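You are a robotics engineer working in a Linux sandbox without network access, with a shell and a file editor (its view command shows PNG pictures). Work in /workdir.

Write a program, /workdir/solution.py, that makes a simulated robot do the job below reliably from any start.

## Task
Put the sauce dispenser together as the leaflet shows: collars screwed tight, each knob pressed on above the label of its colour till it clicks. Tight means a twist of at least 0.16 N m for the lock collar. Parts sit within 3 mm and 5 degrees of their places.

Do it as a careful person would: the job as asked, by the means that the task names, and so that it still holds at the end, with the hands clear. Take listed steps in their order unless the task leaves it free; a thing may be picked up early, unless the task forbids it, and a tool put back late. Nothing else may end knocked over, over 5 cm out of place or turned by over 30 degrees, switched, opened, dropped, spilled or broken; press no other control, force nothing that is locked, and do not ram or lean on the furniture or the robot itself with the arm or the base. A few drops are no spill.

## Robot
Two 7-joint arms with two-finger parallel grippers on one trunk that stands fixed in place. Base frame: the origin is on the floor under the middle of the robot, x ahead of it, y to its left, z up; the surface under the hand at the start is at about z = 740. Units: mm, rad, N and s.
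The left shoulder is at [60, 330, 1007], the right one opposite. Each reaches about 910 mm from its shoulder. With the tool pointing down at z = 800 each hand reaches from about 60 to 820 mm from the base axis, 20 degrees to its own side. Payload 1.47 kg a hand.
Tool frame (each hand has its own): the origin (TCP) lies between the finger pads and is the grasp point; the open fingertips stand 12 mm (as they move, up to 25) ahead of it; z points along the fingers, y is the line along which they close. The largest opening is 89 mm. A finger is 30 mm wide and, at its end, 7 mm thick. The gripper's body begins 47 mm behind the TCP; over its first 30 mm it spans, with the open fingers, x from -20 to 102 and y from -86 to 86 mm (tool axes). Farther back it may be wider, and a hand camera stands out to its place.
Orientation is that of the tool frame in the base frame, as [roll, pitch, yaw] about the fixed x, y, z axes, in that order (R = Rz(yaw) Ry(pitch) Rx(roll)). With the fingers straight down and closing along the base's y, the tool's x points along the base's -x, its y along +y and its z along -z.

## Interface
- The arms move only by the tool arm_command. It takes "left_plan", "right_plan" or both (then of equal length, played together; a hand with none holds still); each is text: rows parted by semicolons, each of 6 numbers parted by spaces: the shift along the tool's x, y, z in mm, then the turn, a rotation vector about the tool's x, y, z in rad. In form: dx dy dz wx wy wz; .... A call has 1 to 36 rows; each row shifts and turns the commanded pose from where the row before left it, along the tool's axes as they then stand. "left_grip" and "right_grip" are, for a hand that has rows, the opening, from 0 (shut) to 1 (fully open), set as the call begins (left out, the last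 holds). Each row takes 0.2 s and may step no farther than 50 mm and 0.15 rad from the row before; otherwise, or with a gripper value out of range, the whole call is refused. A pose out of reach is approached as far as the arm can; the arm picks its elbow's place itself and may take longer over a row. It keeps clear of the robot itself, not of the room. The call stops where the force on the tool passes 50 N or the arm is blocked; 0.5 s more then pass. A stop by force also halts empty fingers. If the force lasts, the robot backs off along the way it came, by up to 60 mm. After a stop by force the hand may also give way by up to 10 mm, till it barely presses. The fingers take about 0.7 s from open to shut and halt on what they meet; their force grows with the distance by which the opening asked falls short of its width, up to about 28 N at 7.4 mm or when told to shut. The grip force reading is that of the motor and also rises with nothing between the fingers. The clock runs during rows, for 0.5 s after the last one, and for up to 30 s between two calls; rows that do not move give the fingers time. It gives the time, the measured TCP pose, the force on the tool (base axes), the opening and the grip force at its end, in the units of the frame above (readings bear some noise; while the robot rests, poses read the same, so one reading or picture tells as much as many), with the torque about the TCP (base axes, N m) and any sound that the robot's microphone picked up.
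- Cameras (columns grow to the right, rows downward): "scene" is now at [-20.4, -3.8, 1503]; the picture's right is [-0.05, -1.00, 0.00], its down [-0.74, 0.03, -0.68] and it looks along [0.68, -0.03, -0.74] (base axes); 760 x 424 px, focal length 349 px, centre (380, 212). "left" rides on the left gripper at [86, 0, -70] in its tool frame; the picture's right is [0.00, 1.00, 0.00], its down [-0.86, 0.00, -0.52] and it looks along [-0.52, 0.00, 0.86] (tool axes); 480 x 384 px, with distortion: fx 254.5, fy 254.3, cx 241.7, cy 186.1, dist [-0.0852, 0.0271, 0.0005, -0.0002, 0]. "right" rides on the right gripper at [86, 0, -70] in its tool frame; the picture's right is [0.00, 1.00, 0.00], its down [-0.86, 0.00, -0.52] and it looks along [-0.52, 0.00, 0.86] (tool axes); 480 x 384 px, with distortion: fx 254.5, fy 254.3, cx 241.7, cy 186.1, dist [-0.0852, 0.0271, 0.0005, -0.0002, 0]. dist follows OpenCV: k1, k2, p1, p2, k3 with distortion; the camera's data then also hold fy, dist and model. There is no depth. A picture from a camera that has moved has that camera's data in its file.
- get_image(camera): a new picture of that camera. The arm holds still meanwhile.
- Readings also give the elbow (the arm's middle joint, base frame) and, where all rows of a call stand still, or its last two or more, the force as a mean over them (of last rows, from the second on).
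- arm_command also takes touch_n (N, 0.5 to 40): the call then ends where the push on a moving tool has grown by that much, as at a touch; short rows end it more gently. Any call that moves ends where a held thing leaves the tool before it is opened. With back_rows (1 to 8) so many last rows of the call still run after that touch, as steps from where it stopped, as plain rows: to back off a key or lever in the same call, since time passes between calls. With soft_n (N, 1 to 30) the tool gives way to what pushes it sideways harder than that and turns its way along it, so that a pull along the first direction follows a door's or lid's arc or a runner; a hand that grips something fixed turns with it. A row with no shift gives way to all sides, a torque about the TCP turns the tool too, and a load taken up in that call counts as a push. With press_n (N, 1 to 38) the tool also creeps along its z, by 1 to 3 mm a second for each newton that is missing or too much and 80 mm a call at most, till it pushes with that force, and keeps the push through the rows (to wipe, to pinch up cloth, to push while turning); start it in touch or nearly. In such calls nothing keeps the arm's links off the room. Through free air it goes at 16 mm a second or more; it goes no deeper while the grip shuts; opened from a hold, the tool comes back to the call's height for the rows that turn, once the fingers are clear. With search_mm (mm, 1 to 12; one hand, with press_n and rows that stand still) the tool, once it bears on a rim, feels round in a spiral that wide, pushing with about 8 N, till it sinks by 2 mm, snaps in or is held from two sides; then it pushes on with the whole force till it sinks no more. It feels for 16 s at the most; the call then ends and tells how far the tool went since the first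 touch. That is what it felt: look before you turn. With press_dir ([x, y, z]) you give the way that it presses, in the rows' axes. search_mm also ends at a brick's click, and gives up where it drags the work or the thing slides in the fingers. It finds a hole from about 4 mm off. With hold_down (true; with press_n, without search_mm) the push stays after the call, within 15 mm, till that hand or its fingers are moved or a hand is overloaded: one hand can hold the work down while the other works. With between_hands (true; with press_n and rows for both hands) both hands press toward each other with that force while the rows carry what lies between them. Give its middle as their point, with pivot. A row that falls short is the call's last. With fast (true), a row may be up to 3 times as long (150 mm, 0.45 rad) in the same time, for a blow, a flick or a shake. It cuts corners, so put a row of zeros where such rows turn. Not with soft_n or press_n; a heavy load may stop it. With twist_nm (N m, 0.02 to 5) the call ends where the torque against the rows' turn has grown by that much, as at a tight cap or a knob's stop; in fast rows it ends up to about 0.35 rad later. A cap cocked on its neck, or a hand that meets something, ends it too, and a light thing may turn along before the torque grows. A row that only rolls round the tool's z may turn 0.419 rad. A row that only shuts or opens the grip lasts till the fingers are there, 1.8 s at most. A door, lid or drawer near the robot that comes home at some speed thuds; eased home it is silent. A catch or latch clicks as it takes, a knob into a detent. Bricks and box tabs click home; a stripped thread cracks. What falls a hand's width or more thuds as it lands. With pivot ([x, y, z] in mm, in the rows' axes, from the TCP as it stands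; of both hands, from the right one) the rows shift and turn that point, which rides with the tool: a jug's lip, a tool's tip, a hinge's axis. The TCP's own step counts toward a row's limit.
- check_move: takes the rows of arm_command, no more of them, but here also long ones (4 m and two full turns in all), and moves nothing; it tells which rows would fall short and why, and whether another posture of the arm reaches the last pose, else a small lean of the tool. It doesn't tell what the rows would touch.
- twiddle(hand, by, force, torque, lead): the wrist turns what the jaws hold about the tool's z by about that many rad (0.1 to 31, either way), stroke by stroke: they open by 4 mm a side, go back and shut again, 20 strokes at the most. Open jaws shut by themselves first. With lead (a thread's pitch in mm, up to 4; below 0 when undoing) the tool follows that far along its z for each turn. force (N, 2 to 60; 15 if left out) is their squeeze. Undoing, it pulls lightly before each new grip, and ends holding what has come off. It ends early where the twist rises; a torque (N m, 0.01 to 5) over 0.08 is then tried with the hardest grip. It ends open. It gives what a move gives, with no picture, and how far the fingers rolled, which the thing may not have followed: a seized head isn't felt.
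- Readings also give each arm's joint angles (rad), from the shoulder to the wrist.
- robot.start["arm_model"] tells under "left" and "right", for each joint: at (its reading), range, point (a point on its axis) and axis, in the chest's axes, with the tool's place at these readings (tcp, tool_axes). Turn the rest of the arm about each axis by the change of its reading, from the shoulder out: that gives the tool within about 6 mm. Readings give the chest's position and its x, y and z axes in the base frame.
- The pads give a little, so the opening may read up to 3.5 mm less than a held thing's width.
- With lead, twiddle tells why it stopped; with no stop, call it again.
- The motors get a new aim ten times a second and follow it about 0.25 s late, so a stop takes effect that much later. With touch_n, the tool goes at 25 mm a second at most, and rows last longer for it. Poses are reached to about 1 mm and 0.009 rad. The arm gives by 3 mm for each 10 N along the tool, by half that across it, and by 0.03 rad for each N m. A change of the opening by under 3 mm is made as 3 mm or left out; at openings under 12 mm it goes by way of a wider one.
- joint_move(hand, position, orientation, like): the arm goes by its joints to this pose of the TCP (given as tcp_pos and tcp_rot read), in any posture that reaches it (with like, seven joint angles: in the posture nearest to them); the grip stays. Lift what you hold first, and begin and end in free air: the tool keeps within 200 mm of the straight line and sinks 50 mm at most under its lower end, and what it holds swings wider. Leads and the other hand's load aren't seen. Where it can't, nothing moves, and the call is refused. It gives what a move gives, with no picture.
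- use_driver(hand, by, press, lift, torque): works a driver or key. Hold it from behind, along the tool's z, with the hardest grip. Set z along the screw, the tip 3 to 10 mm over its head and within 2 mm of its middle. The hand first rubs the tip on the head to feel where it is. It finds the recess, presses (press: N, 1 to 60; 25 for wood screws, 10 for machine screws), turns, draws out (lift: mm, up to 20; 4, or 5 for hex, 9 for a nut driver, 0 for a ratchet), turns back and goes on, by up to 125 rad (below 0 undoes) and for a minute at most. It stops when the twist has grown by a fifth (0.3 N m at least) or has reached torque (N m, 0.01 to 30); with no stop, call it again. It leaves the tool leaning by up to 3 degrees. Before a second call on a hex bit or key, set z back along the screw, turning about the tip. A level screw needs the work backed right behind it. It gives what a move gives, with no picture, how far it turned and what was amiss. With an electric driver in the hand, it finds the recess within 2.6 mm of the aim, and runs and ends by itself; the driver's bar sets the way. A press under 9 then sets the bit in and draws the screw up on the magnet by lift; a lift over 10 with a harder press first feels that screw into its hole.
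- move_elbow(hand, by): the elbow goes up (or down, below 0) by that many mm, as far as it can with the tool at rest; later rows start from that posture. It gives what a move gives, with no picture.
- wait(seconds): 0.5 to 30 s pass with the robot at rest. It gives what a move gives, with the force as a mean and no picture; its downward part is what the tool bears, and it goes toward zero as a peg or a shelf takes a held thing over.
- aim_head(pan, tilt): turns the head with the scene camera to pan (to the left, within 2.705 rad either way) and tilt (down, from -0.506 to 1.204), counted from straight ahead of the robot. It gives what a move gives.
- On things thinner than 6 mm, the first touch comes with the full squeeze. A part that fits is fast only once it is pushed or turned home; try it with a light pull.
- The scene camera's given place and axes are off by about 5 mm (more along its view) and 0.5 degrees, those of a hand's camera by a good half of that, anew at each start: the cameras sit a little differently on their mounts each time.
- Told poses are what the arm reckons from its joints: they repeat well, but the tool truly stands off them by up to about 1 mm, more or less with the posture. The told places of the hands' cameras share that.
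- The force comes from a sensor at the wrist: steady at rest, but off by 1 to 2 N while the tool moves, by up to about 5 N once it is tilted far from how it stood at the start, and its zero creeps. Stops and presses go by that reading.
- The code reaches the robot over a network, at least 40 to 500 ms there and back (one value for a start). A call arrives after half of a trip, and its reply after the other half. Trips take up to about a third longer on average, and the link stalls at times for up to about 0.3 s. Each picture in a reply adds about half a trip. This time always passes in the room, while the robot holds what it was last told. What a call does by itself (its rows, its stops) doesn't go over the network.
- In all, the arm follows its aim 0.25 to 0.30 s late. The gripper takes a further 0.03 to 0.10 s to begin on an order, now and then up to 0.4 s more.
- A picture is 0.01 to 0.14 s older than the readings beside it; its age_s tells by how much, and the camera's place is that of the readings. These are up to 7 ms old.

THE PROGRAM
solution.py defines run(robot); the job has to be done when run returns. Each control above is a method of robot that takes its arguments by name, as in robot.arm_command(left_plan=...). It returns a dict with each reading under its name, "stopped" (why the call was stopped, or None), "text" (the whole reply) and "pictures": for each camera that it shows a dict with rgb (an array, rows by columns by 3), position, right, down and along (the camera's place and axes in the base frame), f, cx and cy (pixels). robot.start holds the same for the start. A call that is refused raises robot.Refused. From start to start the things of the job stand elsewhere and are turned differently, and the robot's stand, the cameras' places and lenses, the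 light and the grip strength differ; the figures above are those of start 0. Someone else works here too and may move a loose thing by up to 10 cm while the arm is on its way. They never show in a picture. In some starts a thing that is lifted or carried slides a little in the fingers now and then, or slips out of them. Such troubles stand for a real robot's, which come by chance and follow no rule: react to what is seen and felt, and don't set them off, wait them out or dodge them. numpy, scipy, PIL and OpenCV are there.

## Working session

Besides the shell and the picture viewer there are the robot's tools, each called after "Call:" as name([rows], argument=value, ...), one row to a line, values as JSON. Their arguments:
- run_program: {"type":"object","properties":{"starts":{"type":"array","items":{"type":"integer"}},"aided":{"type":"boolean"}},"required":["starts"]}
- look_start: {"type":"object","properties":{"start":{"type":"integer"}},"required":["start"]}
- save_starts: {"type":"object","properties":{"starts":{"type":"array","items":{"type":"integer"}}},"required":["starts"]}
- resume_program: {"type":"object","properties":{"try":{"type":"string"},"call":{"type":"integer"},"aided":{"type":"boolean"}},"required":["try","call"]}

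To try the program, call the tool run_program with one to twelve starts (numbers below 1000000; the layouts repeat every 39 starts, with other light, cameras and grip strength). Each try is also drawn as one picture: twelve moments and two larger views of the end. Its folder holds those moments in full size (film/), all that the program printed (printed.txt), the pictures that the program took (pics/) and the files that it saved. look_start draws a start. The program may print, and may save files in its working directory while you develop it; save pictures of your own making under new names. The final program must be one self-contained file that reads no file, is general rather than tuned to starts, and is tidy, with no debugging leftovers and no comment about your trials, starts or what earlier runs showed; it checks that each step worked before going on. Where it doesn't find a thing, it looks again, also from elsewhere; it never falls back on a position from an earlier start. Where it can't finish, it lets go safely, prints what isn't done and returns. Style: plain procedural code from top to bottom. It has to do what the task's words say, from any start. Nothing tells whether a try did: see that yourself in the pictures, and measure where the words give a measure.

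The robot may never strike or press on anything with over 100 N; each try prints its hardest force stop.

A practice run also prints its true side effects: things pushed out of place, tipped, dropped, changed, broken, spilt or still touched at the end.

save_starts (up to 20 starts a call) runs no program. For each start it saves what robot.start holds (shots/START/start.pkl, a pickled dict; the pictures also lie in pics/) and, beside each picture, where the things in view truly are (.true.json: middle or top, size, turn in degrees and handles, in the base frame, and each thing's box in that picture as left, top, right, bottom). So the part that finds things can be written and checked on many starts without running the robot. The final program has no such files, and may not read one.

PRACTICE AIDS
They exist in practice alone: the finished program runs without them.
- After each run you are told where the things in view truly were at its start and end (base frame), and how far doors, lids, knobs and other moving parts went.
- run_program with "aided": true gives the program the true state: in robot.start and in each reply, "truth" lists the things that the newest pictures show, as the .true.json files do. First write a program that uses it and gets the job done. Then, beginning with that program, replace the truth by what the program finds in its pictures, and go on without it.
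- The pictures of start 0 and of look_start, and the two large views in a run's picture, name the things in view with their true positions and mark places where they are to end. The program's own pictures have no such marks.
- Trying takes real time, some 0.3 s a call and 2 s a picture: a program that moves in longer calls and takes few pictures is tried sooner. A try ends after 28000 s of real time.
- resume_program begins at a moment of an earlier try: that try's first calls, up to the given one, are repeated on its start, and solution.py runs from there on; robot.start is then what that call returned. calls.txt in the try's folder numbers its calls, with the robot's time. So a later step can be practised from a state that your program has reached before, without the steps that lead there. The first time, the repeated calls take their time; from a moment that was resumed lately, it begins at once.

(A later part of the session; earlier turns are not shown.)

```bash
cd /workdir; sed -n 1,440p src/g_task.py
```

```text
# ---------------------------------------------------------------- looking round

# Where the left hand's camera goes to see the table: x, y, heading and lean. The right one mirrors it.
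SURVEY = ((570, 130, 0, 0.45), (540, 390, 0, 0.45), (740, 390, 0, 0.45),
          (640, 400, 1.4, 0.15), (760, 130, 0, 0.4), (620, 85, -1.4, 0.1))


def survey_pose(hand, stop, nearer=0):
    x, y, heading, lean = stop
    return camera_pose((x - nearer, y * SIDE[hand], 1070), heading * SIDE[hand], lean)


def survey(hands, nearer=0):
    """Views of the whole table, taken by hands that are already high above it."""
    views = {hand: [] for hand in hands}
    for stop in SURVEY:
        ends = {hand: (hand, tool_of(hand), survey_pose(hand, stop, nearer)) for hand in hands}
        count = max(row_count(*ends[hand], 46) for hand in hands)
        command("arm_command", **{hand + "_grip": 1.0 for hand in hands},
                **{hand + "_plan": plan_text(rows_between(*ends[hand], count)) for hand in hands})
        for hand in hands:
            views[hand].append(look(hand))
    return views


def take_stock():
    """Both hands look over the table; the same pictures calibrate their cameras. Returns all their views."""
    for hand in SIDE:
        if not take_posture(hand, survey_pose(hand, SURVEY[0]), [0.5, -0.2, -0.1, 2.3, -0.4, 0.6, 0.7]):
            move(hand, survey_pose(hand, SURVEY[0]))
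    views = {hand: [] for hand in SIDE}
    for nearer in (0, 50, 100):
        qualities = []
        for hand, new in survey(SIDE, nearer).items():
            JOB["mount"][hand], quality = calibrate(views[hand] + new)
            views[hand] = [make_view(v, v["tool"], v["width"], JOB["mount"][hand]) for v in views[hand] + new]
            qualities.append(quality)
        if min(qualities) > 0.5 and find_everything(views):
            return views["left"] + views["right"]
    raise Trouble("the dispenser and its trays are not to be seen")


def look_down_from(hand, point, heights, leans=(0.4, 0.54, 0.2, 0.0)):
    """A view with the camera straight over a point, from the first pose that is clear and in reach, or None."""
    opening = None if hand in JOB["held"] else 89
    things, points = near_to(obstacles(), point, 260), load_points(hand, opening or reading(hand, "width"))
    for z in heights:
        for lean in leans:
            for turn in (0, 0.6, -0.6, 1.2, -1.2):
                pose = camera_pose((point[0], point[1], z), bearing(hand, point) + turn, lean)
                if spare_reach(hand, pose) > 8 and clearance(place(pose, points), things) > 15:
                    travel(hand, pose, opening=opening)
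                    return look(hand)
    return None


def close_view(hand, point):
    """A close view from straight above by a hand, else by the other one; None if neither gets there."""
    for looker in (hand, OTHER[hand]):
        view = look_down_from(looker, point, range(int(point[2]) + 160, 1100, 30))
        if view is not None:
            return view
    return None


def look_at_well(hand, aside):
    """A view of a hand's well from over all that may stand there, some way toward the shoulder; or None."""
    centre = well_pose(hand)[:3, 3]
    point = centre + aside * unit((shoulder(hand) - centre) * (1, 1, 0))
    return look_down_from(hand, point, (1070, 1090), leans=(0.54, 0.4))


def measure_loose(kind, pose, view):
    """The pose of a loose part from a close view of where it is thought to be, or None."""
    if view is None:
        return None
    if kind == "ball":
        area, poses = around(pose[:3, 3], 40), [frame((0, 0, pose[2, 3]))]
        found = peaks(patch_responses(kind, [view], area, poses, pose[2, 3] + 8), area, poses, 4)
        found = [at for at, merit in found if merit > 0.175 and np.linalg.norm((at - pose)[:2, 3]) < 8]
        return fit_resting(kind, found[0], [view], 5)[0] if found else None
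    pose, quality = fit_resting(kind, pose, [view], 10)
    needed = {"spring": 0.25, "plunger": 0.25, "barrel": 0.4}.get(kind, 0.5) if is_lying(pose) else 0.33
    return pose if quality > needed else None


def inspect(key, spot, views):
    """How a part rests near a spot, by a close view together with those at hand; None if it is not there."""
    kind, view = key[1], close_view(key[0], spot)
    if view is not None:
        for pose in candidates(key, views + [view], around(spot, 110), fallen=True):
            if np.linalg.norm((middle_of(kind, pose) - spot)[:2]) < 25:
                pose = measure_loose(kind, pose, view)
                return None if pose is None else right_way_up(kind, pose, view, views + [view])
    return None


def search_for(key):
    """Look over the table for a part, with the other hand too if need be. Returns whether it was found."""
    hand = key[0]
    views = [view for view in (look_at_well(hand, 0), look_at_well(hand, 75)) if view is not None]
    for looker, nearer in ((hand, 0), (OTHER[hand], 0), (hand, 80)):
        travel(looker, survey_pose(looker, SURVEY[0], nearer), opening=89)
        views += survey([looker], nearer)[looker]
        for guess in candidates(key, views, AREA, fallen=True)[:3]:
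            JOB["sought"][key].append(middle_of(key[1], guess))
            pose = inspect(key, JOB["sought"][key][-1], views)
            if pose is not None:
                JOB["things"][key] = pose
                return True
    return False


def find_labels(views):
    """Read which well is whose, with a look at each long side if the views at hand do not show it."""
    body = JOB["things"]["", "body"]
    pose, wells, plain = read_labels(views, body)
    for side in sorted((-1, 1), key=lambda side: place(body, (0, side, 0))[0]):
        for out in (200, 170, 140):
            if plain < 0.25:
                point = place(body, (0, side * out, 0))
                view = look_down_from("left" if point[1] > 0 else "right", point, [1040], leans=[0.54])
                views = views + [view] * (view is not None)
                pose, wells, plain = read_labels(views, body)
    if plain < 0.12:
        raise Trouble("the labels could not be read")
    JOB["things"]["", "body"] = pose
    JOB["well"] = {hand: wells[JOB["colour"][hand]] for hand in SIDE}


# ---------------------------------------------------------------- the dispenser's body

def well_pose(hand, body=None):
    return (JOB["things"]["", "body"] if body is None else body) @ frame((JOB["well"][hand], 0, 0))


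def body_model():
    """The dispenser's outline from above, with the lids that are on it."""
    edges = MODELS["body"]["edges"]
    for hand, x in JOB["well"].items():
        if (hand, "lid") in JOB["done"]:
            lid = MODELS["lid"]["edges"] + (x, 0, PARTS["lid"]["seat"], 0, 0, 0, 0)
            edges = np.vstack([edges[edges[:, 0] * x < 0], lid])
    return model([edges], MODELS["body"]["solids"])


def measure_body(hand):
    """Look at the dispenser from over a hand's well; if it has been moved, so has all that is on it."""
    things, shape = JOB["things"], body_model()
    for heights in ([1030, 1060, 1090], [1090, 1060], [1060]):
        body, view = things["", "body"], look_down_from(hand, well_pose(hand)[:3, 3], heights)
        if view is None:
            break
        pose, quality = fit(shape, body, [view], [4, 4, 0.4, 0, 0, 0.03], span=12)
        if quality < 0.4:
            pose, quality = find_flat(shape, [view], BODY_AREA, TABLE, 88)
            if quality < 0.3:
                continue
            pose = pose @ frame((0, 0, 0), np.pi * (pose[:3, 0] @ body[:3, 0] < 0))
        moved = np.linalg.norm((pose - body)[:2, 3])
        things["", "body"] = pose
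        for key in things.keys() & JOB["done"] if moved > 4 else ():
            things[key] = at_height(pose, body[2, 3]) @ np.linalg.inv(body) @ things[key]
        if moved < 30:
            JOB["overhead"][hand] = view
            return
    raise Trouble("the dispenser is not to be seen")


def out_of_reach(body):
    """By how much the wells and spouts lie too far from the arms that serve them."""
    return max(np.linalg.norm((place(well_pose(hand, body), spot) - shoulder(hand))[:2]) - limit
               for hand in SIDE for spot, limit in (((0, 0, 0), 662), ((0, -58, 0), 690)))


def plan_slide():
    """The shortest clear slide of the dispenser that brings both wells within reach."""
    body = JOB["things"]["", "body"]
    edge = place(body, rectangle(-121, 121, -71, 71, 5, 0, 0, 6)[:, :3])
    things = near_to(obstacles(skip=[("", "body")]), body[:3, 3], 400)
    parts = [(hull_of(key[1]), pose) for key, pose in JOB["things"].items() if key[1] in STEPS]
    needed = min(clearance(edge, things) - 1.5, 8)
    shifts = [np.array([x, y, 0]) for x in range(0, -241, -6) for y in range(-120, 121, 6)]
    best, best_cost = None, np.inf
    for shift in sorted((s for s in shifts if out_of_reach(frame(s) @ body) < -3), key=np.linalg.norm):
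        if np.linalg.norm(shift) > best_cost:
            break
        cost = np.linalg.norm(shift) + 2 * max(30 - clearance(edge + shift, parts), 0)
        swept = np.vstack([edge + shift * share for share in np.linspace(0, 1, 16)])
        if cost < best_cost and clearance(swept, things) > needed:
            best, best_cost = shift, cost
    if best is None:
        raise Trouble("there is no room to bring the dispenser within reach")
    return best


def slide_body(hand):
    """Take the dispenser by the wall between its wells and draw it nearer."""
    body, shift = JOB["things"]["", "body"], plan_slide()
    holds = [body @ tool_pose((0, y, 84), heading, lean) for lean in (0, 0.2, 0.4, 0.55)
             for y in (0, -25, 25, -45, 45) for heading in (np.pi / 2, -np.pi / 2)]
    holds = [hold for hold in holds if spare_reach(hand, raised(hold, 45)) > 8 and abs(twist_of(hand, hold)) < 2.2]
    if not holds:
        raise Trouble("the dispenser is out of reach")
    travel(hand, raised(holds[0], 45), opening=34)
    if not feel_down(hand, 45, force=6) and 3 < grip(hand, 0) < 16:
        goal = tool_of(hand)[:3, 3] + shift
        play(hand, shift_rows(hand, shift, 8))
        # The arm gives under the drag: pull on by as much, then take the strain off again.
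        lag = np.clip(goal - tool_of(hand)[:3, 3], -15, 15) * (1, 1, 0)
        play(hand, shift_rows(hand, lag, 4) + [np.zeros(6)] + shift_rows(hand, -lag, 4))
        JOB["things"]["", "body"] = frame((shift + tool_of(hand)[:3, 3] - goal) * (1, 1, 0)) @ body
    grip(hand, 34)
    lift(hand, 45)


def bring_body_within_reach():
    if out_of_reach(JOB["things"]["", "body"]) < 6:
        return
    hand = min(SIDE, key=lambda side: np.linalg.norm(JOB["things"]["", "body"][:3, 3] - shoulder(side)))
    for _ in range(5):
        measure_body(hand)
        if out_of_reach(JOB["things"]["", "body"]) < 6:
            return
        slide_body(hand)
    raise Trouble("the dispenser could not be brought within reach")


# ---------------------------------------------------------------- picking up

def is_standing(pose):
    return tilt_of(pose) < 0.12


def hover_height(kind):
    """How far over its grip the hand stops for a last look at a part."""
    return max(PARTS[kind]["height"] - PARTS[kind]["tips"][0] + 20, 40)


def tightness(gap):
    """The cost of passing something at a distance."""
    return 0.5 * max(10 - gap, 0) ** 2 + 25 * max(2 - gap, 0) if gap > 0 else np.inf


def holds_on(kind, tilt):
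    """Ways for the tool to meet a part, with their costs: the part's axis is z, and the camera is on its +x side."""
    part, holds = PARTS[kind], []
    if tilt < 1:
        leans, heights, depths = (0, 0.2, -0.2, 0.38, -0.38, 0.55), np.add(part["tips"], 8), [8]
        offsets = {"lid": [0], "ball": (0, 5, -5, 9, -9), "collar": (0, 6, -6), "knob": (0, 6, -6)}.get(kind, (0, 5, -5))
    else:
        # The hand comes in aslant, so that it can turn the part by a quarter and still stay off the table.
        # Where there is no room for that, it comes from above and first takes the part out into the open.
        leans = [way * (tilt - slant) for way in (1, -1) for slant in (0.38, 0.5, 0.65, 0.8, 0.95, 1.1, 0, -0.3)]
        heights, depths, offsets = FALLEN_GRIPS[kind], (9, 5), (0, 5, -5, 10, -10)
    for lean in leans:
        for rank, height in enumerate(heights):
            for depth in depths:
                holds += [(3 * rank + abs(offset) + depths[0] - depth,
                           tool_pose((0, 0, height), 0, lean) @ frame((-offset, 0, depth - fingertip(part["width"]))))
                          for offset in offsets]
    return holds


def grasp_options(hand, kind, pose):
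    """Ways to grip a part, cheapest first, as cost, tool pose and opening."""
    spot, spins = (0, 0, 0), bearing(hand, pose[:3, 3]) - yaw_of(pose) + np.arange(-17, 18) * 0.18
    if kind == "lid":
        spot, spins = (0, -58.5, 0), (np.pi / 2, -np.pi / 2)
    elif is_lying(pose):
        spins = (0, np.pi)
    options, width = [], PARTS[kind]["width"]
    for cost, hold in holds_on(kind, tilt_of(pose)):
        if tilt_of(pose) > 1:
            leans = [lean for lie, lean in ways_to_rest(kind, np.linalg.inv(hold)) if lie[0] < tilt_of(pose) - 1]
            cost += 80 * max(abs(leans[0]) - 1.0, 0) if leans else 100
        for spin in spins:
            tool = pose @ frame(spot, spin) @ hold
            slant = np.pi - tilt_of(tool)
            if slant < 1.2 and spare_reach(hand, raised(tool, hover_height(kind))) > 6:
                twist = abs(twist_of(hand, tool))
                total = cost + 40 * slant + 1.5 * twist + 10 * max(twist - 2.2, 0)
                options += [(total, tool, width + 17), (total + 5, tool, width + 9)] * int(twist < MOST_TWIST)
    return sorted(options, key=lambda option: option[0])


def plan_grasp(hand, key):
    """The tool pose and opening with which a hand grips a part with the most room, or None."""
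    kind, pose = key[1], JOB["things"][key]
    middle, above = middle_of(kind, pose), hover_height(kind)
    things = near_to(obstacles(skip=[key]), middle, 200 if is_standing(pose) else 380)
    things = [(solids, at) for solids, at in things if kind != "ball" or np.linalg.norm((at - pose)[:2, 3]) > 4]
    if kind == "barrel" and not is_standing(pose):
        things.append((MODELS[kind]["solids"][1:], pose))
    own, floor = MODELS[kind]["solids"] or HULLS[kind], floor_under(middle)
    shut, opened, ranked = hand_points(PARTS[kind]["width"]), {}, []
    for cost, tool, opening in grasp_options(hand, kind, pose):
        if len(ranked) >= 8 and cost > ranked[7][0]:
            break
        if opening not in opened:
            opened[opening] = np.vstack([shut, hand_points(opening)])
        points = place(tool, opened[opening])
        if points[:, 2].min() < floor + 0.5 or gap_to([(own, pose)], points) < -1.5:
            continue
        if kind == "lid":
            cost += 100 * (abs(twist_of(hand, well_pose(key[0]) @ np.linalg.inv(pose) @ tool)) > MOST_TWIST)
        sight = np.linspace(middle, place(raised(tool, above), NOMINAL_MOUNT[:3, 3]), 12)[2:]
        cost += tightness(gap_to(things, points)) + 10 * (clearance(sight, things) < 8)
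        # The clutter is only roughly known, so it rules no grip out. One like a grip that has failed comes last.
        gaps = clutter_gaps(points)
        cost += tightness(gaps.min() + 0.01) + 0.3 * (gaps == 0).sum()
        cost += sum(60 * (tool[:3, 1] @ failed[:3, 1]) ** 8 + 20 * (tool[:3, 2] @ failed[:3, 2]) ** 40
                    for failed in JOB["failed_grips"][key])
        if cost < np.inf:
            ranked = sorted(ranked + [(cost, tool, opening)], key=lambda option: option[0])
    for _, tool, opening in ranked[:8]:
        make_way(hand)
        if in_reach(hand, route(hand, raised(tool, above), opening) + [tool]):
            return tool, opening
    return None


def give_up_place(key, why):
    del JOB["things"][key]
    raise Trouble(why % key[1])


def measure_from_above(key):
    kind, pose = key[1], JOB["things"][key]
    JOB["things"][key] = pose = measure_loose(kind, pose, close_view(key[0], middle_of(kind, pose)))
    if pose is None:
        give_up_place(key, "the %s is not where it was")


def reach_for(key):
    """Bring an open hand over a part and measure the part anew. Returns the hand, its grip's pose and its opening."""
    kind, things = key[1], JOB["things"]
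    # Seen from the side, a spring's coils leave its middle in doubt.
    overhead = kind == "spring" or not is_standing(things[key])
    if overhead:
        measure_from_above(key)
    for hand in (key[0], OTHER[key[0]]):
        grasp = plan_grasp(hand, key)
        if grasp is not None:
            break
    else:
        give_up_place(key, "there is no room to grip the %s")
    (tool, opening), before, above = grasp, things[key], hover_height(kind)
    try:
        travel(hand, raised(tool, above), opening=opening)
    except Trouble:
        JOB["failed_grips"][key].append(tool)
        raise
    if is_standing(before):
        pose = measure_loose(kind, before, look(hand))
        if pose is None:
            measure_from_above(key)
            travel(hand, raised(tool, above), opening=opening)
        elif not overhead or np.linalg.norm((pose - before)[:3, 3]) > 3.5:
            things[key] = pose
    change = things[key] @ np.linalg.inv(before) if kind == "lid" else frame((things[key] - before)[:3, 3])
    return hand, change @ tool, opening


def pick_up(key):
    """Lift a part with its own hand or, where that cannot get at it, with the other. Returns the hand."""
    kind = key[1]
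    hand, tool, opening = reach_for(key)
    move(hand, raised(tool, hover_height(kind) - 1))
    feel_down(hand, tool_of(hand)[2, 3] - tool[2, 3], force=5)
    reached = tool_of(hand)
    if reached[2, 3] > tool[2, 3] + 3 or abs(grip(hand, 0) - PARTS[kind]["width"]) > 3.5:
        grip(hand, opening)
        move(hand, raised(tool, hover_height(kind)))
        JOB["failed_grips"][key].append(tool)
        give_up_place(key, "the jaws did not close on the %s")
    pose = JOB["things"].pop(key)
    held = np.linalg.inv(tool) @ pose
    held[:3, 3] = place(np.linalg.inv(reached), pose[:3, 3]) * (1, 0, 1)
    JOB["held"][hand] = {"key": key, "kind": kind, "pose": held}
    lift(hand, 35, pace=15)
    return hand


def let_go(hand, play_room, rise):
    pose = held_pose(hand)
    key = part_leaves(hand)
    JOB["things"][key] = pose
    grip(hand, PARTS[key[1]]["width"] + play_room)
    if rise:
        lift(hand, rise)


def ways_to_rest(kind, held):
    """The ways in which a held part can be laid on a floor, upright first, each with the tool's lean for it."""
    ways, points = [], hand_points(PARTS[kind]["width"] + 24)
    tipped = np.arctan2(held[0, 2], -held[2, 2])
    for lie in [UPRIGHT] + [lies[kind] for lies in (ON_SIDE, UPSIDE_DOWN) if kind in lies]:
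        for lean in sorted({wrap(tipped - lie[0]), wrap(tipped + lie[0])}, key=abs):
            tool = tool_pose((0, 0, 0), 0, lean)
            if abs(lean) < 1.25 and place(tool, points)[:, 2].min() - (tool @ held)[2, 3] + lie[1] > -3:
                ways.append((lie, lean))
    return ways


def free_spots(key, things):
    """Places on the table or a tray with room round them, in easy reach of the hand that needs the part."""
    spots, room = [], 100 if key[1] == "lid" else 42
    for spot in box_points((400, 720, -450, 450, 0, 0), 20):
        spot[2] = floor_under(spot)
        reach = spare_reach(key[0], tool_pose(spot + (0, 0, 150), 0))
        if spot[2] < TABLE + 10 and 30 < reach < 350 and clearance(spot[None] + (0, 0, 5), things) > room:
            spots.append(spot)
    return spots


def plan_set_down(hand):
    """A tool pose that rests the held part on a free spot, as near upright as the grip allows, and how it rests."""
    key, kind, held = (JOB["held"][hand][name] for name in ("key", "kind", "pose"))
    things, points = obstacles(), load_points(hand, PARTS[kind]["width"] + 24)
    spots, now = free_spots(key, things), tool_of(hand)
    for lie, lean in ways_to_rest(kind, held):
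        options, checks = [], 0
        for spot in spots:
            for twist in np.arange(-6, 7) * 0.4:
                tool = tool_pose((0, 0, 0), bearing(hand, spot) + twist, lean)
                tool[:3, 3] = spot + (0, 0, lie[1]) - (tool @ held)[:3, 3]
                if 15 < spare_reach(hand, raised(tool, 40)) < 380:
                    # A part that is laid on its side should point to the open side of the table.
                    cost = np.linalg.norm((tool - now)[:2, 3]) + 60 * abs(twist) + 250 * (tool @ held)[0, 2]
                    options.append((cost, tool))
        for _, tool in sorted(options, key=lambda option: option[0]):
            if checks < 25 and clearance(place(tool, points), things) > 18:
                checks += 1
                if in_reach(hand, route(hand, raised(tool, 35)) + [tool]):
                    return tool, lie
    raise Trouble("there is no room to set the %s down" % kind)
```

```bash
cd /workdir; sed -n 440,860p src/g_task.py
```

```text
def set_down(hand):
    """Rest what a hand holds on a free spot, and leave the hand high over it."""
    key, kind = JOB["held"][hand]["key"], JOB["held"][hand]["kind"]
    tool, lie = plan_set_down(hand)
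    travel(hand, raised(tool, 35), pace=36)
    feel_down(hand, 20, 27)
    let_go(hand, 24, PARTS[kind]["height"] + 25)
    pose = JOB["things"][key]
    middle = middle_of(kind, pose)
    yaw = np.arctan2(pose[1, 2], pose[0, 2]) if is_lying(pose) else yaw_of(pose)
    JOB["things"][key] = frame(middle * (1, 1, 0)) @ resting(kind, lie, floor_under(middle), yaw)


def fetch(hand, kind):
    """Take a part in hand, upright. One that has fallen, or that only the other hand gets at, is first set down anew."""
    for _ in range(5):
        standing, holder = is_standing(JOB["things"][hand, kind]), pick_up((hand, kind))
        if standing and holder == hand:
            return
        set_down(holder)
        park(holder)
    raise Trouble("the %s could not be stood up" % kind)


# ---------------------------------------------------------------- putting in

# By how much an opening may lie off the place where it is seen.
OFFSETS = np.stack(np.meshgrid(*[np.arange(-4, 4.1, 0.25)] * 2), -1).reshape(-1, 2)
# How far each thing may be off its known pose when it is measured again.
SPREADS = {"body": [1, 1, 0.4, 0, 0, 0.006], "lid": [1, 1, 0.4, 0.003, 0.003, 0.01],
           "barrel": [1, 1, 0.4, 0.003, 0.003, 0.03], "plunger": [0.5, 0.5, 0.4, 0.01, 0.01, 0],
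           "collar": [1, 1, 0.4, 0.003, 0.003, 0], "knob": [1, 1, 0.4, 0.003, 0.003, 0]}


def measure_held(hand, view, slide):
    """Update how the part lies in the fingers, where it can swing and may have slid down by up to `slide`."""
    kind, held = JOB["held"][hand]["kind"], JOB["held"][hand]["pose"]
    if kind in ("ball", "spring"):
        return
    swing = 0.02 if kind in ("collar", "knob") else 0.05
    spread = [1.2, 0.2, 2.0 if slide else 0.3, 0.004, swing, {"lid": 0.01, "barrel": 0.04}.get(kind, 0)]
    pivot, found = view["tool"] @ frame((0, 0, 15)), []
    for drop in range(0, slide + 1, 5):
        for droop in (0, 0.12, 0.24, 0.36, 0.48) if kind == "lid" and slide else [0]:
            start = raised(pivot @ motion([0, 0, 0, 0, -droop, 0]) @ frame((0, 0, -15)) @ held, -drop)
            pose, quality = fit(MODELS[kind], start, [view], spread, span=14, pivot=pivot)
            found.append((quality - 0.008 * drop - 0.1 * droop, pose))
    quality, pose = max(found, key=lambda match: match[0])
    if quality > 0.25:
        JOB["held"][hand]["pose"] = np.linalg.inv(view["tool"]) @ pose


def measure_seated(hand, kind, start, views, spread):
    """Match a thing at a hand's well to some views: its pose and the quality of the match.

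    A view past a held part is backed by the last one from above, if the thing has not moved since.
    """
    shape = MODELS["stem" if kind == "plunger" else kind]
    others = [(MODELS[k]["solids"], JOB["things"][h, k]) for h, k in JOB["done"]
              if k in ("lid", "collar") and (h, k) != (hand, kind)]
    if hand in JOB["held"]:
        views = [dict(view, load=(hull_of(JOB["held"][hand]["kind"]), held_pose(hand))) for view in views]
    pose, quality = fit(shape, start, views, spread, span=8, others=others)
    if hand in JOB["held"] and np.linalg.norm((pose - start)[:2, 3]) < 1.5:
        pose, quality = fit(shape, start, views + [JOB["overhead"][hand]], spread, span=4, others=others)
    return pose, quality


def measure_target(hand, kind, view):
    """Update the pose of the thing that a part goes into. Returns whether it was seen."""
    key = "" if kind == "body" else hand, kind
    pose, quality = measure_seated(hand, kind, JOB["things"][key], [view], SPREADS[kind])
    if quality > 0.3:
        JOB["things"][key] = pose
    return quality > 0.3


def gate_pose(hand, gate):
    """Where a part's foot is as it comes to a gate."""
    kind, height = gate[:2]
    target = well_pose(hand) if kind == "body" else JOB["things"][hand, kind]
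    seat = 0 if kind == "body" else PARTS[kind]["seat"]
    return frame((*place(target, (0, 0, height))[:2], TABLE + seat + height), yaw_of(target))


def plan_insertion(hand, kind):
    """How far to turn a part about the upright so that the hand has the most room while putting it in."""
    held, entry = JOB["held"][hand]["pose"], gate_pose(hand, GATES[kind][0])
    things = near_to(obstacles(skip=[(hand, "plunger"), (hand, "barrel"), (hand, "collar")]), entry[:3, 3], 200)
    points = hand_points(PARTS[kind]["width"] + 12)
    count = {"lid": 1, "barrel": 4}.get(kind, 24)
    ranked = []
    for turn in np.arange(count) * 2 * np.pi / count:
        tool = entry @ frame((0, 0, 0), turn) @ np.linalg.inv(held)
        gap = clearance(place(raised(tool, TABLE + PARTS[kind]["rest"] - entry[2, 3]), points), things)
        twist, short = abs(twist_of(hand, tool)), max(8 - spare_reach(hand, raised(tool, 40)), 0)
        ranked.append((min(tightness(gap), 100) + 3 * twist + 500 * (twist > MOST_TWIST) + 20 * short, turn))
    return min(ranked)[1]


def tool_over(hand, gate, turn, height, aim=(0, 0)):
    """The tool pose that holds the part upright at some height over a gate."""
    foot = frame((*aim, height)) @ gate_pose(hand, gate) @ frame((0, 0, 0), turn)
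    return foot @ np.linalg.inv(JOB["held"][hand]["pose"])


def chance(misses, play_room, doubt):
    """How likely a part goes in when it is set down off the middle."""
    return 1 / (1 + np.exp((np.linalg.norm(misses, axis=-1) - play_room) / doubt))


def pass_gate(hand, gate, turn):
    """Lower the part through a gate. Each time it lands on the rim, that rules out some places for the opening."""
    target, _, play_room, sway = gate
    along, across = (OFFSETS @ unit(tool_of(hand)[:2, axis]) for axis in (0, 1))
    belief = (1 + (along / 1.8) ** 2 + (across / 1.1) ** 2) ** -3
    height = 13 if JOB["held"][hand]["kind"] == "spring" else 5
    for attempt in range(14):
        aim = OFFSETS[np.argmax(chance(OFFSETS[:, None] - OFFSETS, play_room, 0.25) @ belief)]
        nudge = sway * (0, 0, 1, -1, 0, 2, -2)[attempt % 7]
        align(hand, tool_over(hand, gate, turn + nudge, height, aim), JOB["held"][hand]["pose"][:3, 3])
        rim = gate_pose(hand, gate)[:3, 3]
        touched = feel_down(hand, 0, held_pose(hand)[2, 3] - rim[2] + 6.5)
        offset = held_pose(hand)[:3, 3] - rim
        if not touched or offset[2] < -3.5:
            return
        if gate is GATES["collar"][-1]:
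            # A collar that has met its thread would lift the barrel, so it feels its way without being lifted.
            play(hand, [np.zeros(6)] * 2, press_n=8, search_mm=3)
            return
        belief *= 1 - 0.85 * chance(OFFSETS - offset[:2], play_room, 0.15)
        slid = raised(held_pose(hand), -max(offset[2], 0))
        JOB["held"][hand]["pose"] = np.linalg.inv(tool_of(hand)) @ slid
        lift(hand, 7 - min(offset[2], 0), pace=7)
        view = look(hand)
        measure_held(hand, view, 0)
        measure_target(hand, target, view)
    raise Trouble("the %s does not go in" % JOB["held"][hand]["kind"])


def approach(hand, kind):
    """Carry a part over its well and measure both. Returns how the part is turned there."""
    gate = GATES[kind][0]
    for _ in range(3):
        turn = plan_insertion(hand, kind)
        if kind == "lid":
            travel(hand, tool_over(hand, gate, turn, 60), pace=36)
            measure_held(hand, look(hand), 10)
        travel(hand, tool_over(hand, gate, turn, 35 if gate[0] == "plunger" else 24), pace=36)
        view = look(hand)
        measure_held(hand, view, 10)
        if measure_target(hand, gate[0], view):
            return turn
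        measure_body(hand)
        if not JOB["done"] and out_of_reach(JOB["things"]["", "body"]) > 6:
            raise Trouble("the dispenser has been moved out of reach")
    raise Trouble("the place for the %s is not to be seen" % kind)


def insert(hand, kind):
    """Lower a part into its well till it rests there, or can drop the rest of the way. The fingers keep hold."""
    turn, gates, rest = approach(hand, kind), GATES[kind], TABLE + PARTS[kind]["rest"]
    if kind == "ball":
        move(hand, tool_over(hand, gates[0], turn, 10), pace=12)
    else:
        pass_gate(hand, gates[0], turn)
    for gate in gates[1:]:
        feel_down(hand, held_pose(hand)[2, 3] - gate_pose(hand, gate)[2, 3] - 9, force=6)
        view = look(hand)
        measure_held(hand, view, 0)
        measure_target(hand, gate[0], view)
        pass_gate(hand, gate, turn)
    way = held_pose(hand)[2, 3] - rest
    if kind in ("ball", "spring"):
        feel_down(hand, way)
    elif way > 1.5 and not feel_down(hand, way - 4, min(way, 4) + 5):
        raise Trouble("the %s finds nothing to rest on" % kind)


def come_down_to(hand, goal, opening):
    """Go to a pose at a well: straight if the hand is already over it, else by way of a pose that is."""
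    if np.linalg.norm((tool_of(hand) - goal)[:2, 3]) > 25:
        travel(hand, raised(goal, 80), opening=opening)
    grip(hand, opening)
    move(hand, goal, pace=20)


def screw_collar(hand):
    """Turn the collar down the barrel's thread, stroke by stroke, till it is tight."""
    axis, width = gate_pose(hand, GATES["collar"][-1])[:3, 3], PARTS["collar"]["width"]
    axis[:2] += np.clip(well_pose(hand)[:2, 3] - axis[:2], -1.2, 1.2)
    for _ in range(8):
        z = axis[2] - 3.5 - min(JOB["turned"], THREAD_TURN) * THREAD_LEAD + fingertip(width)
        start = tool_pose((axis[0], axis[1], z), bearing(hand, axis) + 2.3)
        if np.linalg.norm((tool_of(hand) - start)[:3, 3]) < 5 and JOB["turned"]:
            back = pose_numbers(hand, start)[3] - pose_numbers(hand, tool_of(hand))[3]
            play(hand, [(0, 0, 0, 0, 0, -back / 14)] * 14)
        come_down_to(hand, start, width + 9)
        if abs(grip(hand, 0) - width) > 4:
            grip(hand, width + 9)
            raise Trouble("the jaws did not close on the collar")
        tight = screw_stroke(hand)
        grip(hand, width + 9)
        if tight:
            # The barrel has turned along until its flange met the rails: set it midway between them again.
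            grip(hand, 0)
            play(hand, [(0, 0, 0, 0, 0, -0.0125)] * 4)
            grip(hand, width + 9)
            return
    raise Trouble("the collar does not come tight")


def screw_stroke(hand):
    """Turn the gripped collar as far as the wrist goes, slowly near the thread's end. Returns whether it is tight."""
    steps, before = [], pose_numbers(hand, tool_of(hand))[3]
    while sum(steps) < 4.5:
        steps.append(0.25 if JOB["turned"] + sum(steps) < THREAD_TURN - 2 else 0.125)
    stopped = play(hand, [(0, 0, step * THREAD_LEAD, 0, 0, step) for step in steps], twist_nm=0.1)
    tight = bool(stopped) and tighten(hand)
    stroke = before - pose_numbers(hand, tool_of(hand))[3]
    if tight and JOB["turned"] + stroke < 0.65 * THREAD_TURN:
        # Tight so soon, the collar is cocked: back it off.
        play(hand, [(0, 0, -stroke * THREAD_LEAD / 20, 0, 0, -stroke / 20)] * 20)
        return False
    JOB["turned"] += stroke
    return tight


def tighten(hand):
    """Turn on in small steps. Returns whether the twist has come well over what counts as tight."""
    twists = []
    while len(twists) < 12 and max(twists, default=0) < 0.24:
        play(hand, [(0, 0, 0, 0, 0, 0.05), np.zeros(6)])
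        twists.append(reading(hand, "torque")[2])
    return max(twists) > 0.2


def press_knob(hand):
    """Press on the knob's top with the shut fingertips till it clicks."""
    top = place(JOB["things"][hand, "plunger"], (0, 0, 95)) + (0, 0, 15)
    come_down_to(hand, tool_pose(top + (0, 0, fingertip(0) + 7), pose_numbers(hand, tool_of(hand))[3]), 0)
    if feel_down(hand, 0, 14, force=3):
        for force in (26, 36):
            if "snap" not in JOB["heard"]:
                play(hand, [np.zeros(6)] * 8, press_n=force)
    lift(hand, 30)
    if "snap" not in JOB["heard"]:
        raise Trouble("the knob did not click")


# ---------------------------------------------------------------- checking, and the job as a whole

def look_into_well(hand, kind):
    """A view from straight over the well, as near as the parts in it allow."""
    centre = well_pose(hand) if kind == "lid" else JOB["things"][hand, "barrel"]
    view = look_down_from(hand, centre[:3, 3], range(1000, 1100, 15))
    if view is None:
        raise Trouble("the %s well is out of reach" % hand)
    return view


def bore_contrast(hand, kind, view):
    """How much brighter than the bore's wall the place of the ball or of the spring's top coil looks from above."""
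    barrel = measure_seated(hand, "barrel", JOB["things"][hand, "barrel"], [view], SPREADS["barrel"])[0]
    height, radii = (22, (0.5, 2, 3.5)) if kind == "ball" else (68, (10, 11, 12))
    rings = [ring(radius, height, spacing=1e3)[:, :3] for radius in radii] + [ring(13, 90, spacing=1e3)[:, :3]]
    light = sample(view["smooth"], project(view, place(barrel, rings))).mean(-1)
    return light[:3].max(0).mean() / light[3].mean()


def seen_at_well(hand, kind, views):
    """The pose in which some views show a part at its well, or None."""
    seat = JOB["things"][hand, kind]
    if kind in ("ball", "spring"):
        uncovered = fit(MODELS["mouth"], JOB["things"][hand, "barrel"], views, SPREADS["barrel"], span=8)[1] > 0.63
        gain = bore_contrast(hand, kind, views[0]) / bore_contrast(hand, kind, JOB["overhead"][hand])
        return seat if uncovered and gain > {"ball": 1.35, "spring": 1.1}[kind] else None
    found, spread = [], np.add(SPREADS[kind], (0.5, 0.5, 2, 0.015, 0.015, 0))
    for rise in (0, 6, 12):
        for start in flange_turns(kind, raised(seat, rise)) if rise else [seat]:
            pose, quality = measure_seated(hand, kind, start, views, spread)
            found.append((pose, quality - 0.004 * rise))
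    pose, quality = best_of(found)
    return pose if quality > 0.42 else None


def check_seat(hand, kind):
    """Whether a part shows in its well, as deep as it goes by itself.

    From above an empty hole may pass for it, so what stands out of the well is first looked at from the side.
    A part that is not in place counts as loose again: where it shows, or else at a place that has yet to be found.
    """
    things, key, part = JOB["things"], (hand, kind), PARTS[kind]
    pose = things.get(key, gate_pose(hand, GATES[kind][0]))
    things[key] = pose = frame((*pose[:2, 3], TABLE + part["seat"]), yaw_of(pose))
    views = [] if kind in ("ball", "spring") else [view for view in [look_at_well(hand, 75)] if view is not None]
    if views:
        pose = seen_at_well(hand, kind, views)
    if pose is not None:
        views.append(look_into_well(hand, kind))
        pose = seen_at_well(hand, kind, views)
    slack, lean = (3.5, 0.05) if kind in ("lid", "barrel") else (7, 0.12)
    if pose is None:
        del things[key]
    elif part["seat"] - slack < pose[2, 3] - TABLE < part["rest"] + slack and tilt_of(pose) < lean:
        note_targets(hand, kind, views[-1])
        return True
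    else:
        things[key] = pose
    return False


def note_targets(hand, kind, view):
    """Measure, in a view from above, what the next part will go into."""
    JOB["overhead"][hand] = view
    for following in STEPS[STEPS.index(kind) + 1:][:1]:
        for target in {gate[0] for gate in GATES[following]}:
            measure_target(hand, target, view)


def put_in(hand, kind):
    """Fetch a part, put it into its well and let go. The fingers stay round a collar."""
    if kind == "lid":
        measure_body(hand)
        if not JOB["done"]:
            bring_body_within_reach()
    JOB.update(heard="", turned=0.0)
    fetch(hand, kind)
    insert(hand, kind)
    let_go(hand, 10, 0 if kind == "collar" else hover_height(kind))


def make_fast(hand, kind):
    """Finish a step once the part is in its well, and check it: by the thread's turns, by the click or by a look."""
    if kind == "collar":
        screw_collar(hand)
        lift(hand, 80, pace=30)
        JOB["things"][hand, kind] = at_height(JOB["things"][hand, kind], TABLE + PARTS[kind]["seat"])
        note_targets(hand, kind, look_into_well(hand, kind))
    elif kind == "knob":
        press_knob(hand)
    elif not check_seat(hand, kind):
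        raise Trouble("the %s is not seen in its place" % kind)


def install(hand, kind):
    """Do one step of the leaflet at one well, with a few tries. Returns whether it is done."""
    key = hand, kind
    JOB["left_over_well"] = False
    for attempt in range(7):
        try:
            for holder in list(JOB["held"]):
                set_down(holder)
            if attempt:
                park(hand)
            if not (JOB["left_over_well"] and check_seat(hand, kind)):
                if key not in JOB["things"] and not search_for(key):
                    break
                put_in(hand, kind)
            elif kind not in ("collar", "knob"):
                return True
            make_fast(hand, kind)
            return True
        except Trouble as trouble:
            print("%s pump: %s" % (JOB["colour"][hand], trouble))
    # A ball or spring that left the fingers over the bore and is nowhere else can only be inside.
    return kind in ("ball", "spring") and JOB["left_over_well"] and not JOB["held"]


def assemble():
    find_labels(take_stock())
    bring_body_within_reach()
    hands = list(SIDE)
    for kind in STEPS:
        for hand in hands:
            if not install(hand, kind):
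                raise Trouble("the %s of the %s pump could not be fitted" % (kind, JOB["colour"][hand]))
            JOB["done"].append((hand, kind))
        hands.reverse()


def withdraw():
    """Set down what is still held, at the worst right under the hand, and take both hands clear of the work."""
    for hand in sorted(SIDE, key=lambda side: side not in JOB["held"]):
        for attempt in range(3):
            try:
                if hand in JOB["held"] and attempt < 2:
                    set_down(hand)
                elif hand in JOB["held"]:
                    feel_down(hand, tool_of(hand)[2, 3] - TABLE)
                    let_go(hand, 24, 100)
                park(hand)
                break
            except (Trouble, JOB["robot"].Refused) as trouble:
                print("%s hand: %s" % (hand, trouble))


def run(robot):
    steps = [(hand, kind) for kind in STEPS for hand in SIDE]
    JOB.clear()
    JOB.update(robot=robot, reading=robot.start, heard="", mount=dict.fromkeys(SIDE, NOMINAL_MOUNT), things={},
               sought={key: [] for key in steps}, failed_grips={key: [] for key in steps}, held={}, done=[], overhead={})
    try:
        assemble()
    except (Trouble, robot.Refused) as trouble:
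        print("Stopped:", trouble)
    if "colour" in JOB:
        withdraw()
    left = ["%s (%s hand)" % (kind, hand) for hand, kind in steps if (hand, kind) not in JOB["done"]]
    print("Not done: " + ", ".join(left) if left else "The dispenser is assembled.")
```

```bash
cd /workdir; cat tools/devtail.py tools/drops.py tools/lg.py tools/dev.py tools/build.sh tools/ed.py
```

```text
# ======== development logging (not part of the final program)
import pickle as _pk, traceback as _tb, time as _tm
_LOG=[];_LINES=[];_TRUTH=[None]
_KIND={'sauce dispenser':'body','spout lid':'lid','pump barrel':'barrel','valve ball':'ball','pump spring':'spring','pump plunger':'plunger','lock collar':'collar','red pump knob':'knob','yellow pump knob':'knob'}
def _say(*a):
    _LINES.append('%6.1f #%d '%(JOB['reading']['t'],_N[0])+' '.join(str(x) for x in a))
_N=[0]
def _r(v,n=1): return np.round(np.asarray(v,float),n).tolist()
class _Robot:
    def __init__(s,r): s.r=r;s.start=r.start;s.Refused=r.Refused
    def __getattr__(s,name):
        def f(**kw):
            out=getattr(s.r,name)(**kw);_N[0]+=1
            e={'n':_N[0],'call':name,'args':kw,'reply':{k:v for k,v in out.items() if k not in('pictures','text')}}
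            if name=='get_image':
                h=kw['camera'];e['pic']={k:v for k,v in out['pictures'][h].items() if k!='rgb'};e['tool']=tool_of(h);e['width']=reading(h,'width');e['hand']=h;e['stage']=list(_STAGE)
                e['held']=dict(JOB['held'][h]) if h in JOB['held'] else None;e['things']=dict(JOB['things']);_TRUTH[0]=out.get('truth')
            if name=='check_move' and 'every row' not in out['text']: _say('CHECK',out['text'][:200])
            if out.get('stopped') and 'as much as was asked' not in out['stopped']: _say('STOP',out['stopped'][:160])
            if out.get('heard'): _say('HEARD',out['heard'])
            if 'search_mm' in kw: _say('SPIRAL',out['text'][:300])
            _LOG.append(e);return out
        return f
_STAGE=[]
def _err(kind,pose):
    best=None
    for t in _TRUTH[0] or []:
        if _KIND.get(t['name'])==kind:
            y=np.radians(t.get('yaw',0));c=np.array(t['centre'],float)
            mine=place(pose,{'lid':(0,-14,32.5),'body':(0,0,44)}.get(kind,(0,0,PARTS.get(kind,{}).get('height',0)/2)))
            d=mine-c
            if best is None or np.linalg.norm(d)<best[0]: best=(np.linalg.norm(d),'err %s yaw %.1f tilt %.1f/%s'%(_r(d),np.degrees(wrap(yaw_of(pose)-y,np.pi/2 if kind=='barrel' else 2*np.pi)) if kind in('lid','body','barrel') else 0,np.degrees(np.arccos(np.clip(pose[2,2],-1,1))),t.get('tilt')))
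    return best[1] if best else ''
def _wrap(name,after=None):
    f=globals()[name]
    def g(*a,**k):
        _STAGE.append((name,)+tuple(x for x in a if isinstance(x,str)))
        try: out=f(*a,**k)
        except Trouble as t:
            if not hasattr(t,'said'): t.said=1;_say('TROUBLE in',_STAGE[-1],t)
            raise
        finally: _STAGE.pop()
        if after: after(out,*a)
        return out
    globals()[name]=g
def _h(h): return 'F %s T %s w %s'%(_r(reading(h,'wrist_force')),_r(reading(h,'torque'),2),reading(h,'width'))
_Q=[0]
_fit0=fit
def fit(*a,**k):
    pose,q=_fit0(*a,**k);_Q[0]=q
    return pose,q
_wrap('plan_grasp',lambda o,h,k:_say('GRASP',h,k,*([_r(pose_numbers(h,o[0]),2),'tw %.2f open %.0f'%(twist_of(h,o[0]),o[1])] if o else ['none'])))
_wrap('feel_down',lambda o,h,*a:_say('  feel','touched' if o else 'free','foot %s'%_r(held_pose(h)[:3,3]) if h in JOB['held'] else 'z %.1f'%tool_of(h)[2,3],_h(h)))
_wrap('plan_slide',lambda o:_say('SLIDE',o))
_wrap('plan_set_down',lambda o,h:_say('SETDOWN',h,_r(pose_numbers(h,o[0]),2),o[1]))
_wrap('measure_loose',lambda o,k,p,v:_say('  loose',k,'q %.2f'%_Q[0],*([_r(middle_of(k,o)),_err(k,o)] if o is not None else ['none'])))
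_wrap('measure_held',lambda o,h,v,s:_say('  held',JOB['held'][h]['kind'],'q %.2f'%_Q[0],_err(JOB['held'][h]['kind'],held_pose(h))))
_wrap('measure_seated',lambda o,h,k,*a:_say('  seated',k,'q %.2f'%o[1],_r(o[0][:3,3]),_err(k,o[0])) if _STAGE[-1][0] not in('bore_contrast','seen_at_well') else _SQ.append(o[1]))
_SQ=[]
def _seen(o,h,k,v):
    if k not in('ball','spring'): _say('  seen',k,len(v),'q %.2f'%max(_SQ),*([_r(o[:3,3]),_err(k,o)] if o is not None else ['none']))
    _SQ.clear()
_wrap('seen_at_well',_seen)
_wrap('measure_body',lambda o,h:_say('  body q %.2f'%_Q[0],_err('body',JOB['things']['','body'])))
_wrap('bore_contrast',lambda o,h,k,v:_say('  bore',k,'%.3f'%o))
_wrap('screw_collar',lambda o,h:_say('  screwed %.2f'%JOB['turned']))
_wrap('tighten',lambda o,h:_say('  tighten',o,_h(h)))
_wrap('check_seat',lambda o,h,k:_say('  check_seat',h,k,o))
_wrap('search_for',lambda o,k:_say('SEARCHED',k,o,*([_r(middle_of(k[1],JOB['things'][k])),_err(k[1],JOB['things'][k])] if o else [])))
_wrap('inspect',lambda o,k,s,v:_say('  inspect',k,_r(s),o is not None))
_wrap('find_everything',lambda o,v:_say('FOUND',o,'missing',[(h,k) for h in SIDE for k in STEPS if (h,k) not in JOB['things']]))
_wrap('take_posture',lambda o,h,*a:_say('POSTURE',h,bool(o),_r(reading(h,'joint angles'),2)) if _N[0]>3 else 0)
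_wrap('install',lambda o,h,k:_say('DONE' if o else 'FAILED',h,k))
for _n in ('measure_target','pick_up','insert','press_knob','look_into_well','look_at_well','make_fast','find_labels','slide_body','let_go','set_down','pass_gate','approach','measure_from_above'): _wrap(_n)
_run0=run
def run(robot):
    t0=_tm.time()
    try: _run0(_Robot(robot))
    except Exception: _LINES.append(_tb.format_exc());print("CRASH",_tb.format_exc().splitlines()[-1])
    finally:
        open('log.txt','w').write('\n'.join(_LINES));_pk.dump({'log':_LOG,'mount':JOB['mount']},open('log.pkl','wb'))
        print('done %d of 14, %d calls, sim %.0f s, real %.0f s'%(len(JOB['done']),_N[0],JOB['reading']['t'],_tm.time()-t0))

# ---- dev only: open the gripper on the way to test the recovery
_DROPS={}
_approach1=approach
def approach(hand,kind):
    if not _DROPS:
        _DROPS['rng']=rng=np.random.default_rng(int(abs(JOB['robot'].start['left_tcp_pos'][0])*10+abs(JOB['robot'].start['right_tcp_pos'][1])*1000))
        for k in rng.choice(STEPS,3,replace=False,p=np.array([.6,1,1,1,1,1,1])/6.6): _DROPS[str(rng.choice(list(SIDE))),str(k)]=rng.uniform(0.05,1.15)
        _say('PLANNED',{k:round(v,2) for k,v in _DROPS.items() if k!='rng'})
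    share=_DROPS.pop((hand,kind),None)
    if share is not None:
        gate=GATES[kind][0];make_way(hand)
        rows=rows_through(hand,stops_to(hand,tool_over(hand,gate,plan_insertion(hand,kind),35 if gate[0]=='plunger' else 24)),36)
        n=max(1,int(min(share,1)*len(rows)));play(hand,rows[:n])
        _say('DROP',hand,kind,'%.2f'%share,_r(held_pose(hand)[:3,3]))
        command('arm_command',**{hand+'_plan':'0 0 0 0 0 0',hand+'_grip':(PARTS[kind]['width']+14)/88.9})
        command('wait',seconds=0.5)
        raise Trouble("the %s slipped out of the fingers" % part_leaves(hand)[1])
    return _approach1(hand,kind)
exec(open('/workdir/tools/dev.py').read())
import os
def load(run):
    d='/workdir/runs/'+run
    L=pickle.load(open(d+'/log.pkl','rb'));pics=sorted(f for f in glob.glob(d+'/pics/*.png') if not os.path.basename(f).startswith('000_'))
    E=[e for e in L['log'] if e['call']=='get_image']
    for e,f in zip(E,pics[-len(E):]): e['file']=f
    return L,E
def view_of(L,e,mount=None):
    p=dict(e['pic']);p['rgb']=cv2.imread(e['file'])[:,:,::-1].copy()
    v=make_view(p,e['tool'],e['width'],L['mount'][e['hand']] if mount is None else mount)
    return v
def truths(e,kind):
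    return [t for t in e['reply'].get('truth') or [] if KIND.get(t['name'])==kind]
def nearest_truth(e,kind,p):
    T=truths(e,kind);return min(T,key=lambda t:np.linalg.norm(np.array(t['centre'][:2])-p[:2])) if T else None
def calls(run,a,b,hand):
    L,E=load(run)
    for e in L['log']:
        if a<=e['n']<=b and hand+'_tcp_pos' in e['reply']:
            r=e['reply'];A=e['args'];pl=A.get(hand+'_plan','');rows=[list(map(float,x.split())) for x in pl.split(';')] if pl else []
            print(e['n'],'%.1f'%r['t'],len(rows),np.sum(rows,0) if rows else e['call'],{k:round(v,2) if isinstance(v,float) else v for k,v in A.items() if 'plan' not in k},np.array(r[hand+'_tcp_pos']),'%.3f'%r[hand+'_tcp_rot'][2],'F',np.array(r[hand+'_wrist_force']),'T%.2f'%r[hand+'_torque'][2],'w',r[hand+'_width'],(r.get('stopped') or '')[:30],r.get('heard') or '')
"""loads the src modules into one namespace, as the final file would"""
import glob,pickle,numpy as np
def build(skip=()):
    return ''.join(open(f).read() for f in sorted(glob.glob('/workdir/src/*.py')) if not any(s in f for s in skip))
exec(compile(build(),'solution','exec'))
np.set_printoptions(precision=2,suppress=True,linewidth=170)
SURVEYS=[0,6,23,19,1,4,10,15,18,21,24,25,29,33,37,38]
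def survey_data(s):
    return pickle.load(open(glob.glob(f'/workdir/runs/01[23]_start{s}/survey.pkl')[0],'rb'))
def truth_of(D):
    th={}
    for d in D:
        for t in d['truth'] or []: th[(t['name'],tuple(t['centre']))]=t
    return list(th.values())
KIND={'sauce dispenser':'body','spout lid':'lid','pump barrel':'barrel','valve ball':'ball','pump spring':'spring','pump plunger':'plunger','lock collar':'collar','red pump knob':'knob','yellow pump knob':'knob','first pump tray':'tray','second pump tray':'tray'}
def true_pose(t):
    k=KIND.get(t['name']);yaw=np.radians(t.get('yaw',0));c=np.array(t['centre'],float);c[2]=t.get('foot_top_z',[0])[0]
    if k=='lid': c[:2]+=14*np.array([-np.sin(yaw),np.cos(yaw)])
    return k,frame(c,yaw)
import cv2
def nominal():
    a=np.radians(31.14);N=np.eye(4);N[:3,:3]=np.array([[0,1,0],[-np.cos(a),0,-np.sin(a)],[-np.sin(a),0,np.cos(a)]]).T;N[:3,3]=[86,0,-70];return N
def told(p):
    T=np.eye(4);T[:3,:3]=Rotation.from_matrix(np.array([p['right'],p['down'],p['along']]).T).as_matrix();T[:3,3]=p['position'];return T
def overlay(view,items,scale=3,box=None,gamma=0.8,mask=False,pad=12):
    """items: (shape,pose[,others])"""
    px=[]
    for it in items:
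        P,_=outline(it[0],it[1],view,*it[2:]);px.append(project(view,P) if len(P) else np.zeros((0,2)))
    im=(255*(view['rgb']/255)**gamma).astype(np.uint8)[:,:,::-1].copy()
    if mask: im[view['clear']==0,1]//=2
    if box is None: box=(0,0,480,384)
    elif isinstance(box,int):
        c=project(view,place(items[0][1],[0,0,items[0][0]['edges'][:,2].mean()]));x0=int(np.clip(c[0]-box//2,0,480-box));y0=int(np.clip(c[1]-box//2,0,384-box));box=(x0,y0,x0+box,y0+box)
    im=cv2.resize(im[box[1]:box[3],box[0]:box[2]],None,fx=scale,fy=scale,interpolation=cv2.INTER_CUBIC)
    for k,p in enumerate(px):
        for u in p:
            q=(u-box[:2]+0.5)*scale-0.5
            cv2.circle(im,(int(q[0]*16),int(q[1]*16)),12,[(0,0,255),(0,200,0),(255,0,255),(255,128,0)][k%4],-1,cv2.LINE_AA,4)
    return im
def sheet(ims,cols,out='/tmp/m.png',labels=None):
    h=max(i.shape[0] for i in ims);w=max(i.shape[1] for i in ims);rows=(len(ims)+cols-1)//cols
    M=np.zeros((rows*h,cols*w,3),np.uint8)
    for k,i in enumerate(ims):
        i=i.copy()
        if labels: cv2.putText(i,str(labels[k]),(3,12),cv2.FONT_HERSHEY_SIMPLEX,0.42,(0,0,0),3);cv2.putText(i,str(labels[k]),(3,12),cv2.FONT_HERSHEY_SIMPLEX,0.42,(0,255,255),1)
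        M[(k//cols)*h:(k//cols)*h+i.shape[0],(k%cols)*w:(k%cols)*w+i.shape[1]]=i
    cv2.imwrite(out,M)
import json
def layout(s):
    th={}
    for c in ('scene','left','right'):
        for t in json.load(open(f'/workdir/shots/{s}/pics/000_{c}.true.json'))['things']: th[(t['name'],tuple(t['centre']))]=t
    return [x for x in map(true_pose,th.values()) if x[0]]
#!/bin/sh
cd /workdir; cat src/*.py > solution.py
[ "$1" = final ] || cat tools/devtail.py $2 >> solution.py
python3 -m py_compile solution.py && wc -l solution.py
import re
def sub(path,a,b):
    path='/workdir/'+path;s=open(path).read();assert s.count(a)==1,(path,a[:80],s.count(a));open(path,'w').write(s.replace(a,b))
def put(path,name,text):
    """replace a top-level function by text"""
    path='/workdir/'+path;s=open(path).read()
    m=re.search(r'^def %s\(.*?(?=^\S|\Z)'%name,s,re.S|re.M) if 0 else None
    i=s.index('def %s('%name) if s.startswith('def %s('%name) else s.index('\ndef %s('%name)+1
    m=re.search(r'\n\n\n(?=\S)|\n*\Z',s[i:]);j=i+m.start()
    text=text.strip('\n')
    s=s[:i]+text+s[j:] if text else s[:i]+s[j:].lstrip('\n')
    open(path,'w').write(s.rstrip('\n')+'\n')
A,B,C,D,E,F,G=['src/'+n+'.py' for n in('a_head','b_geom','c_models','d_see','e_find','f_move','g_task')]
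```

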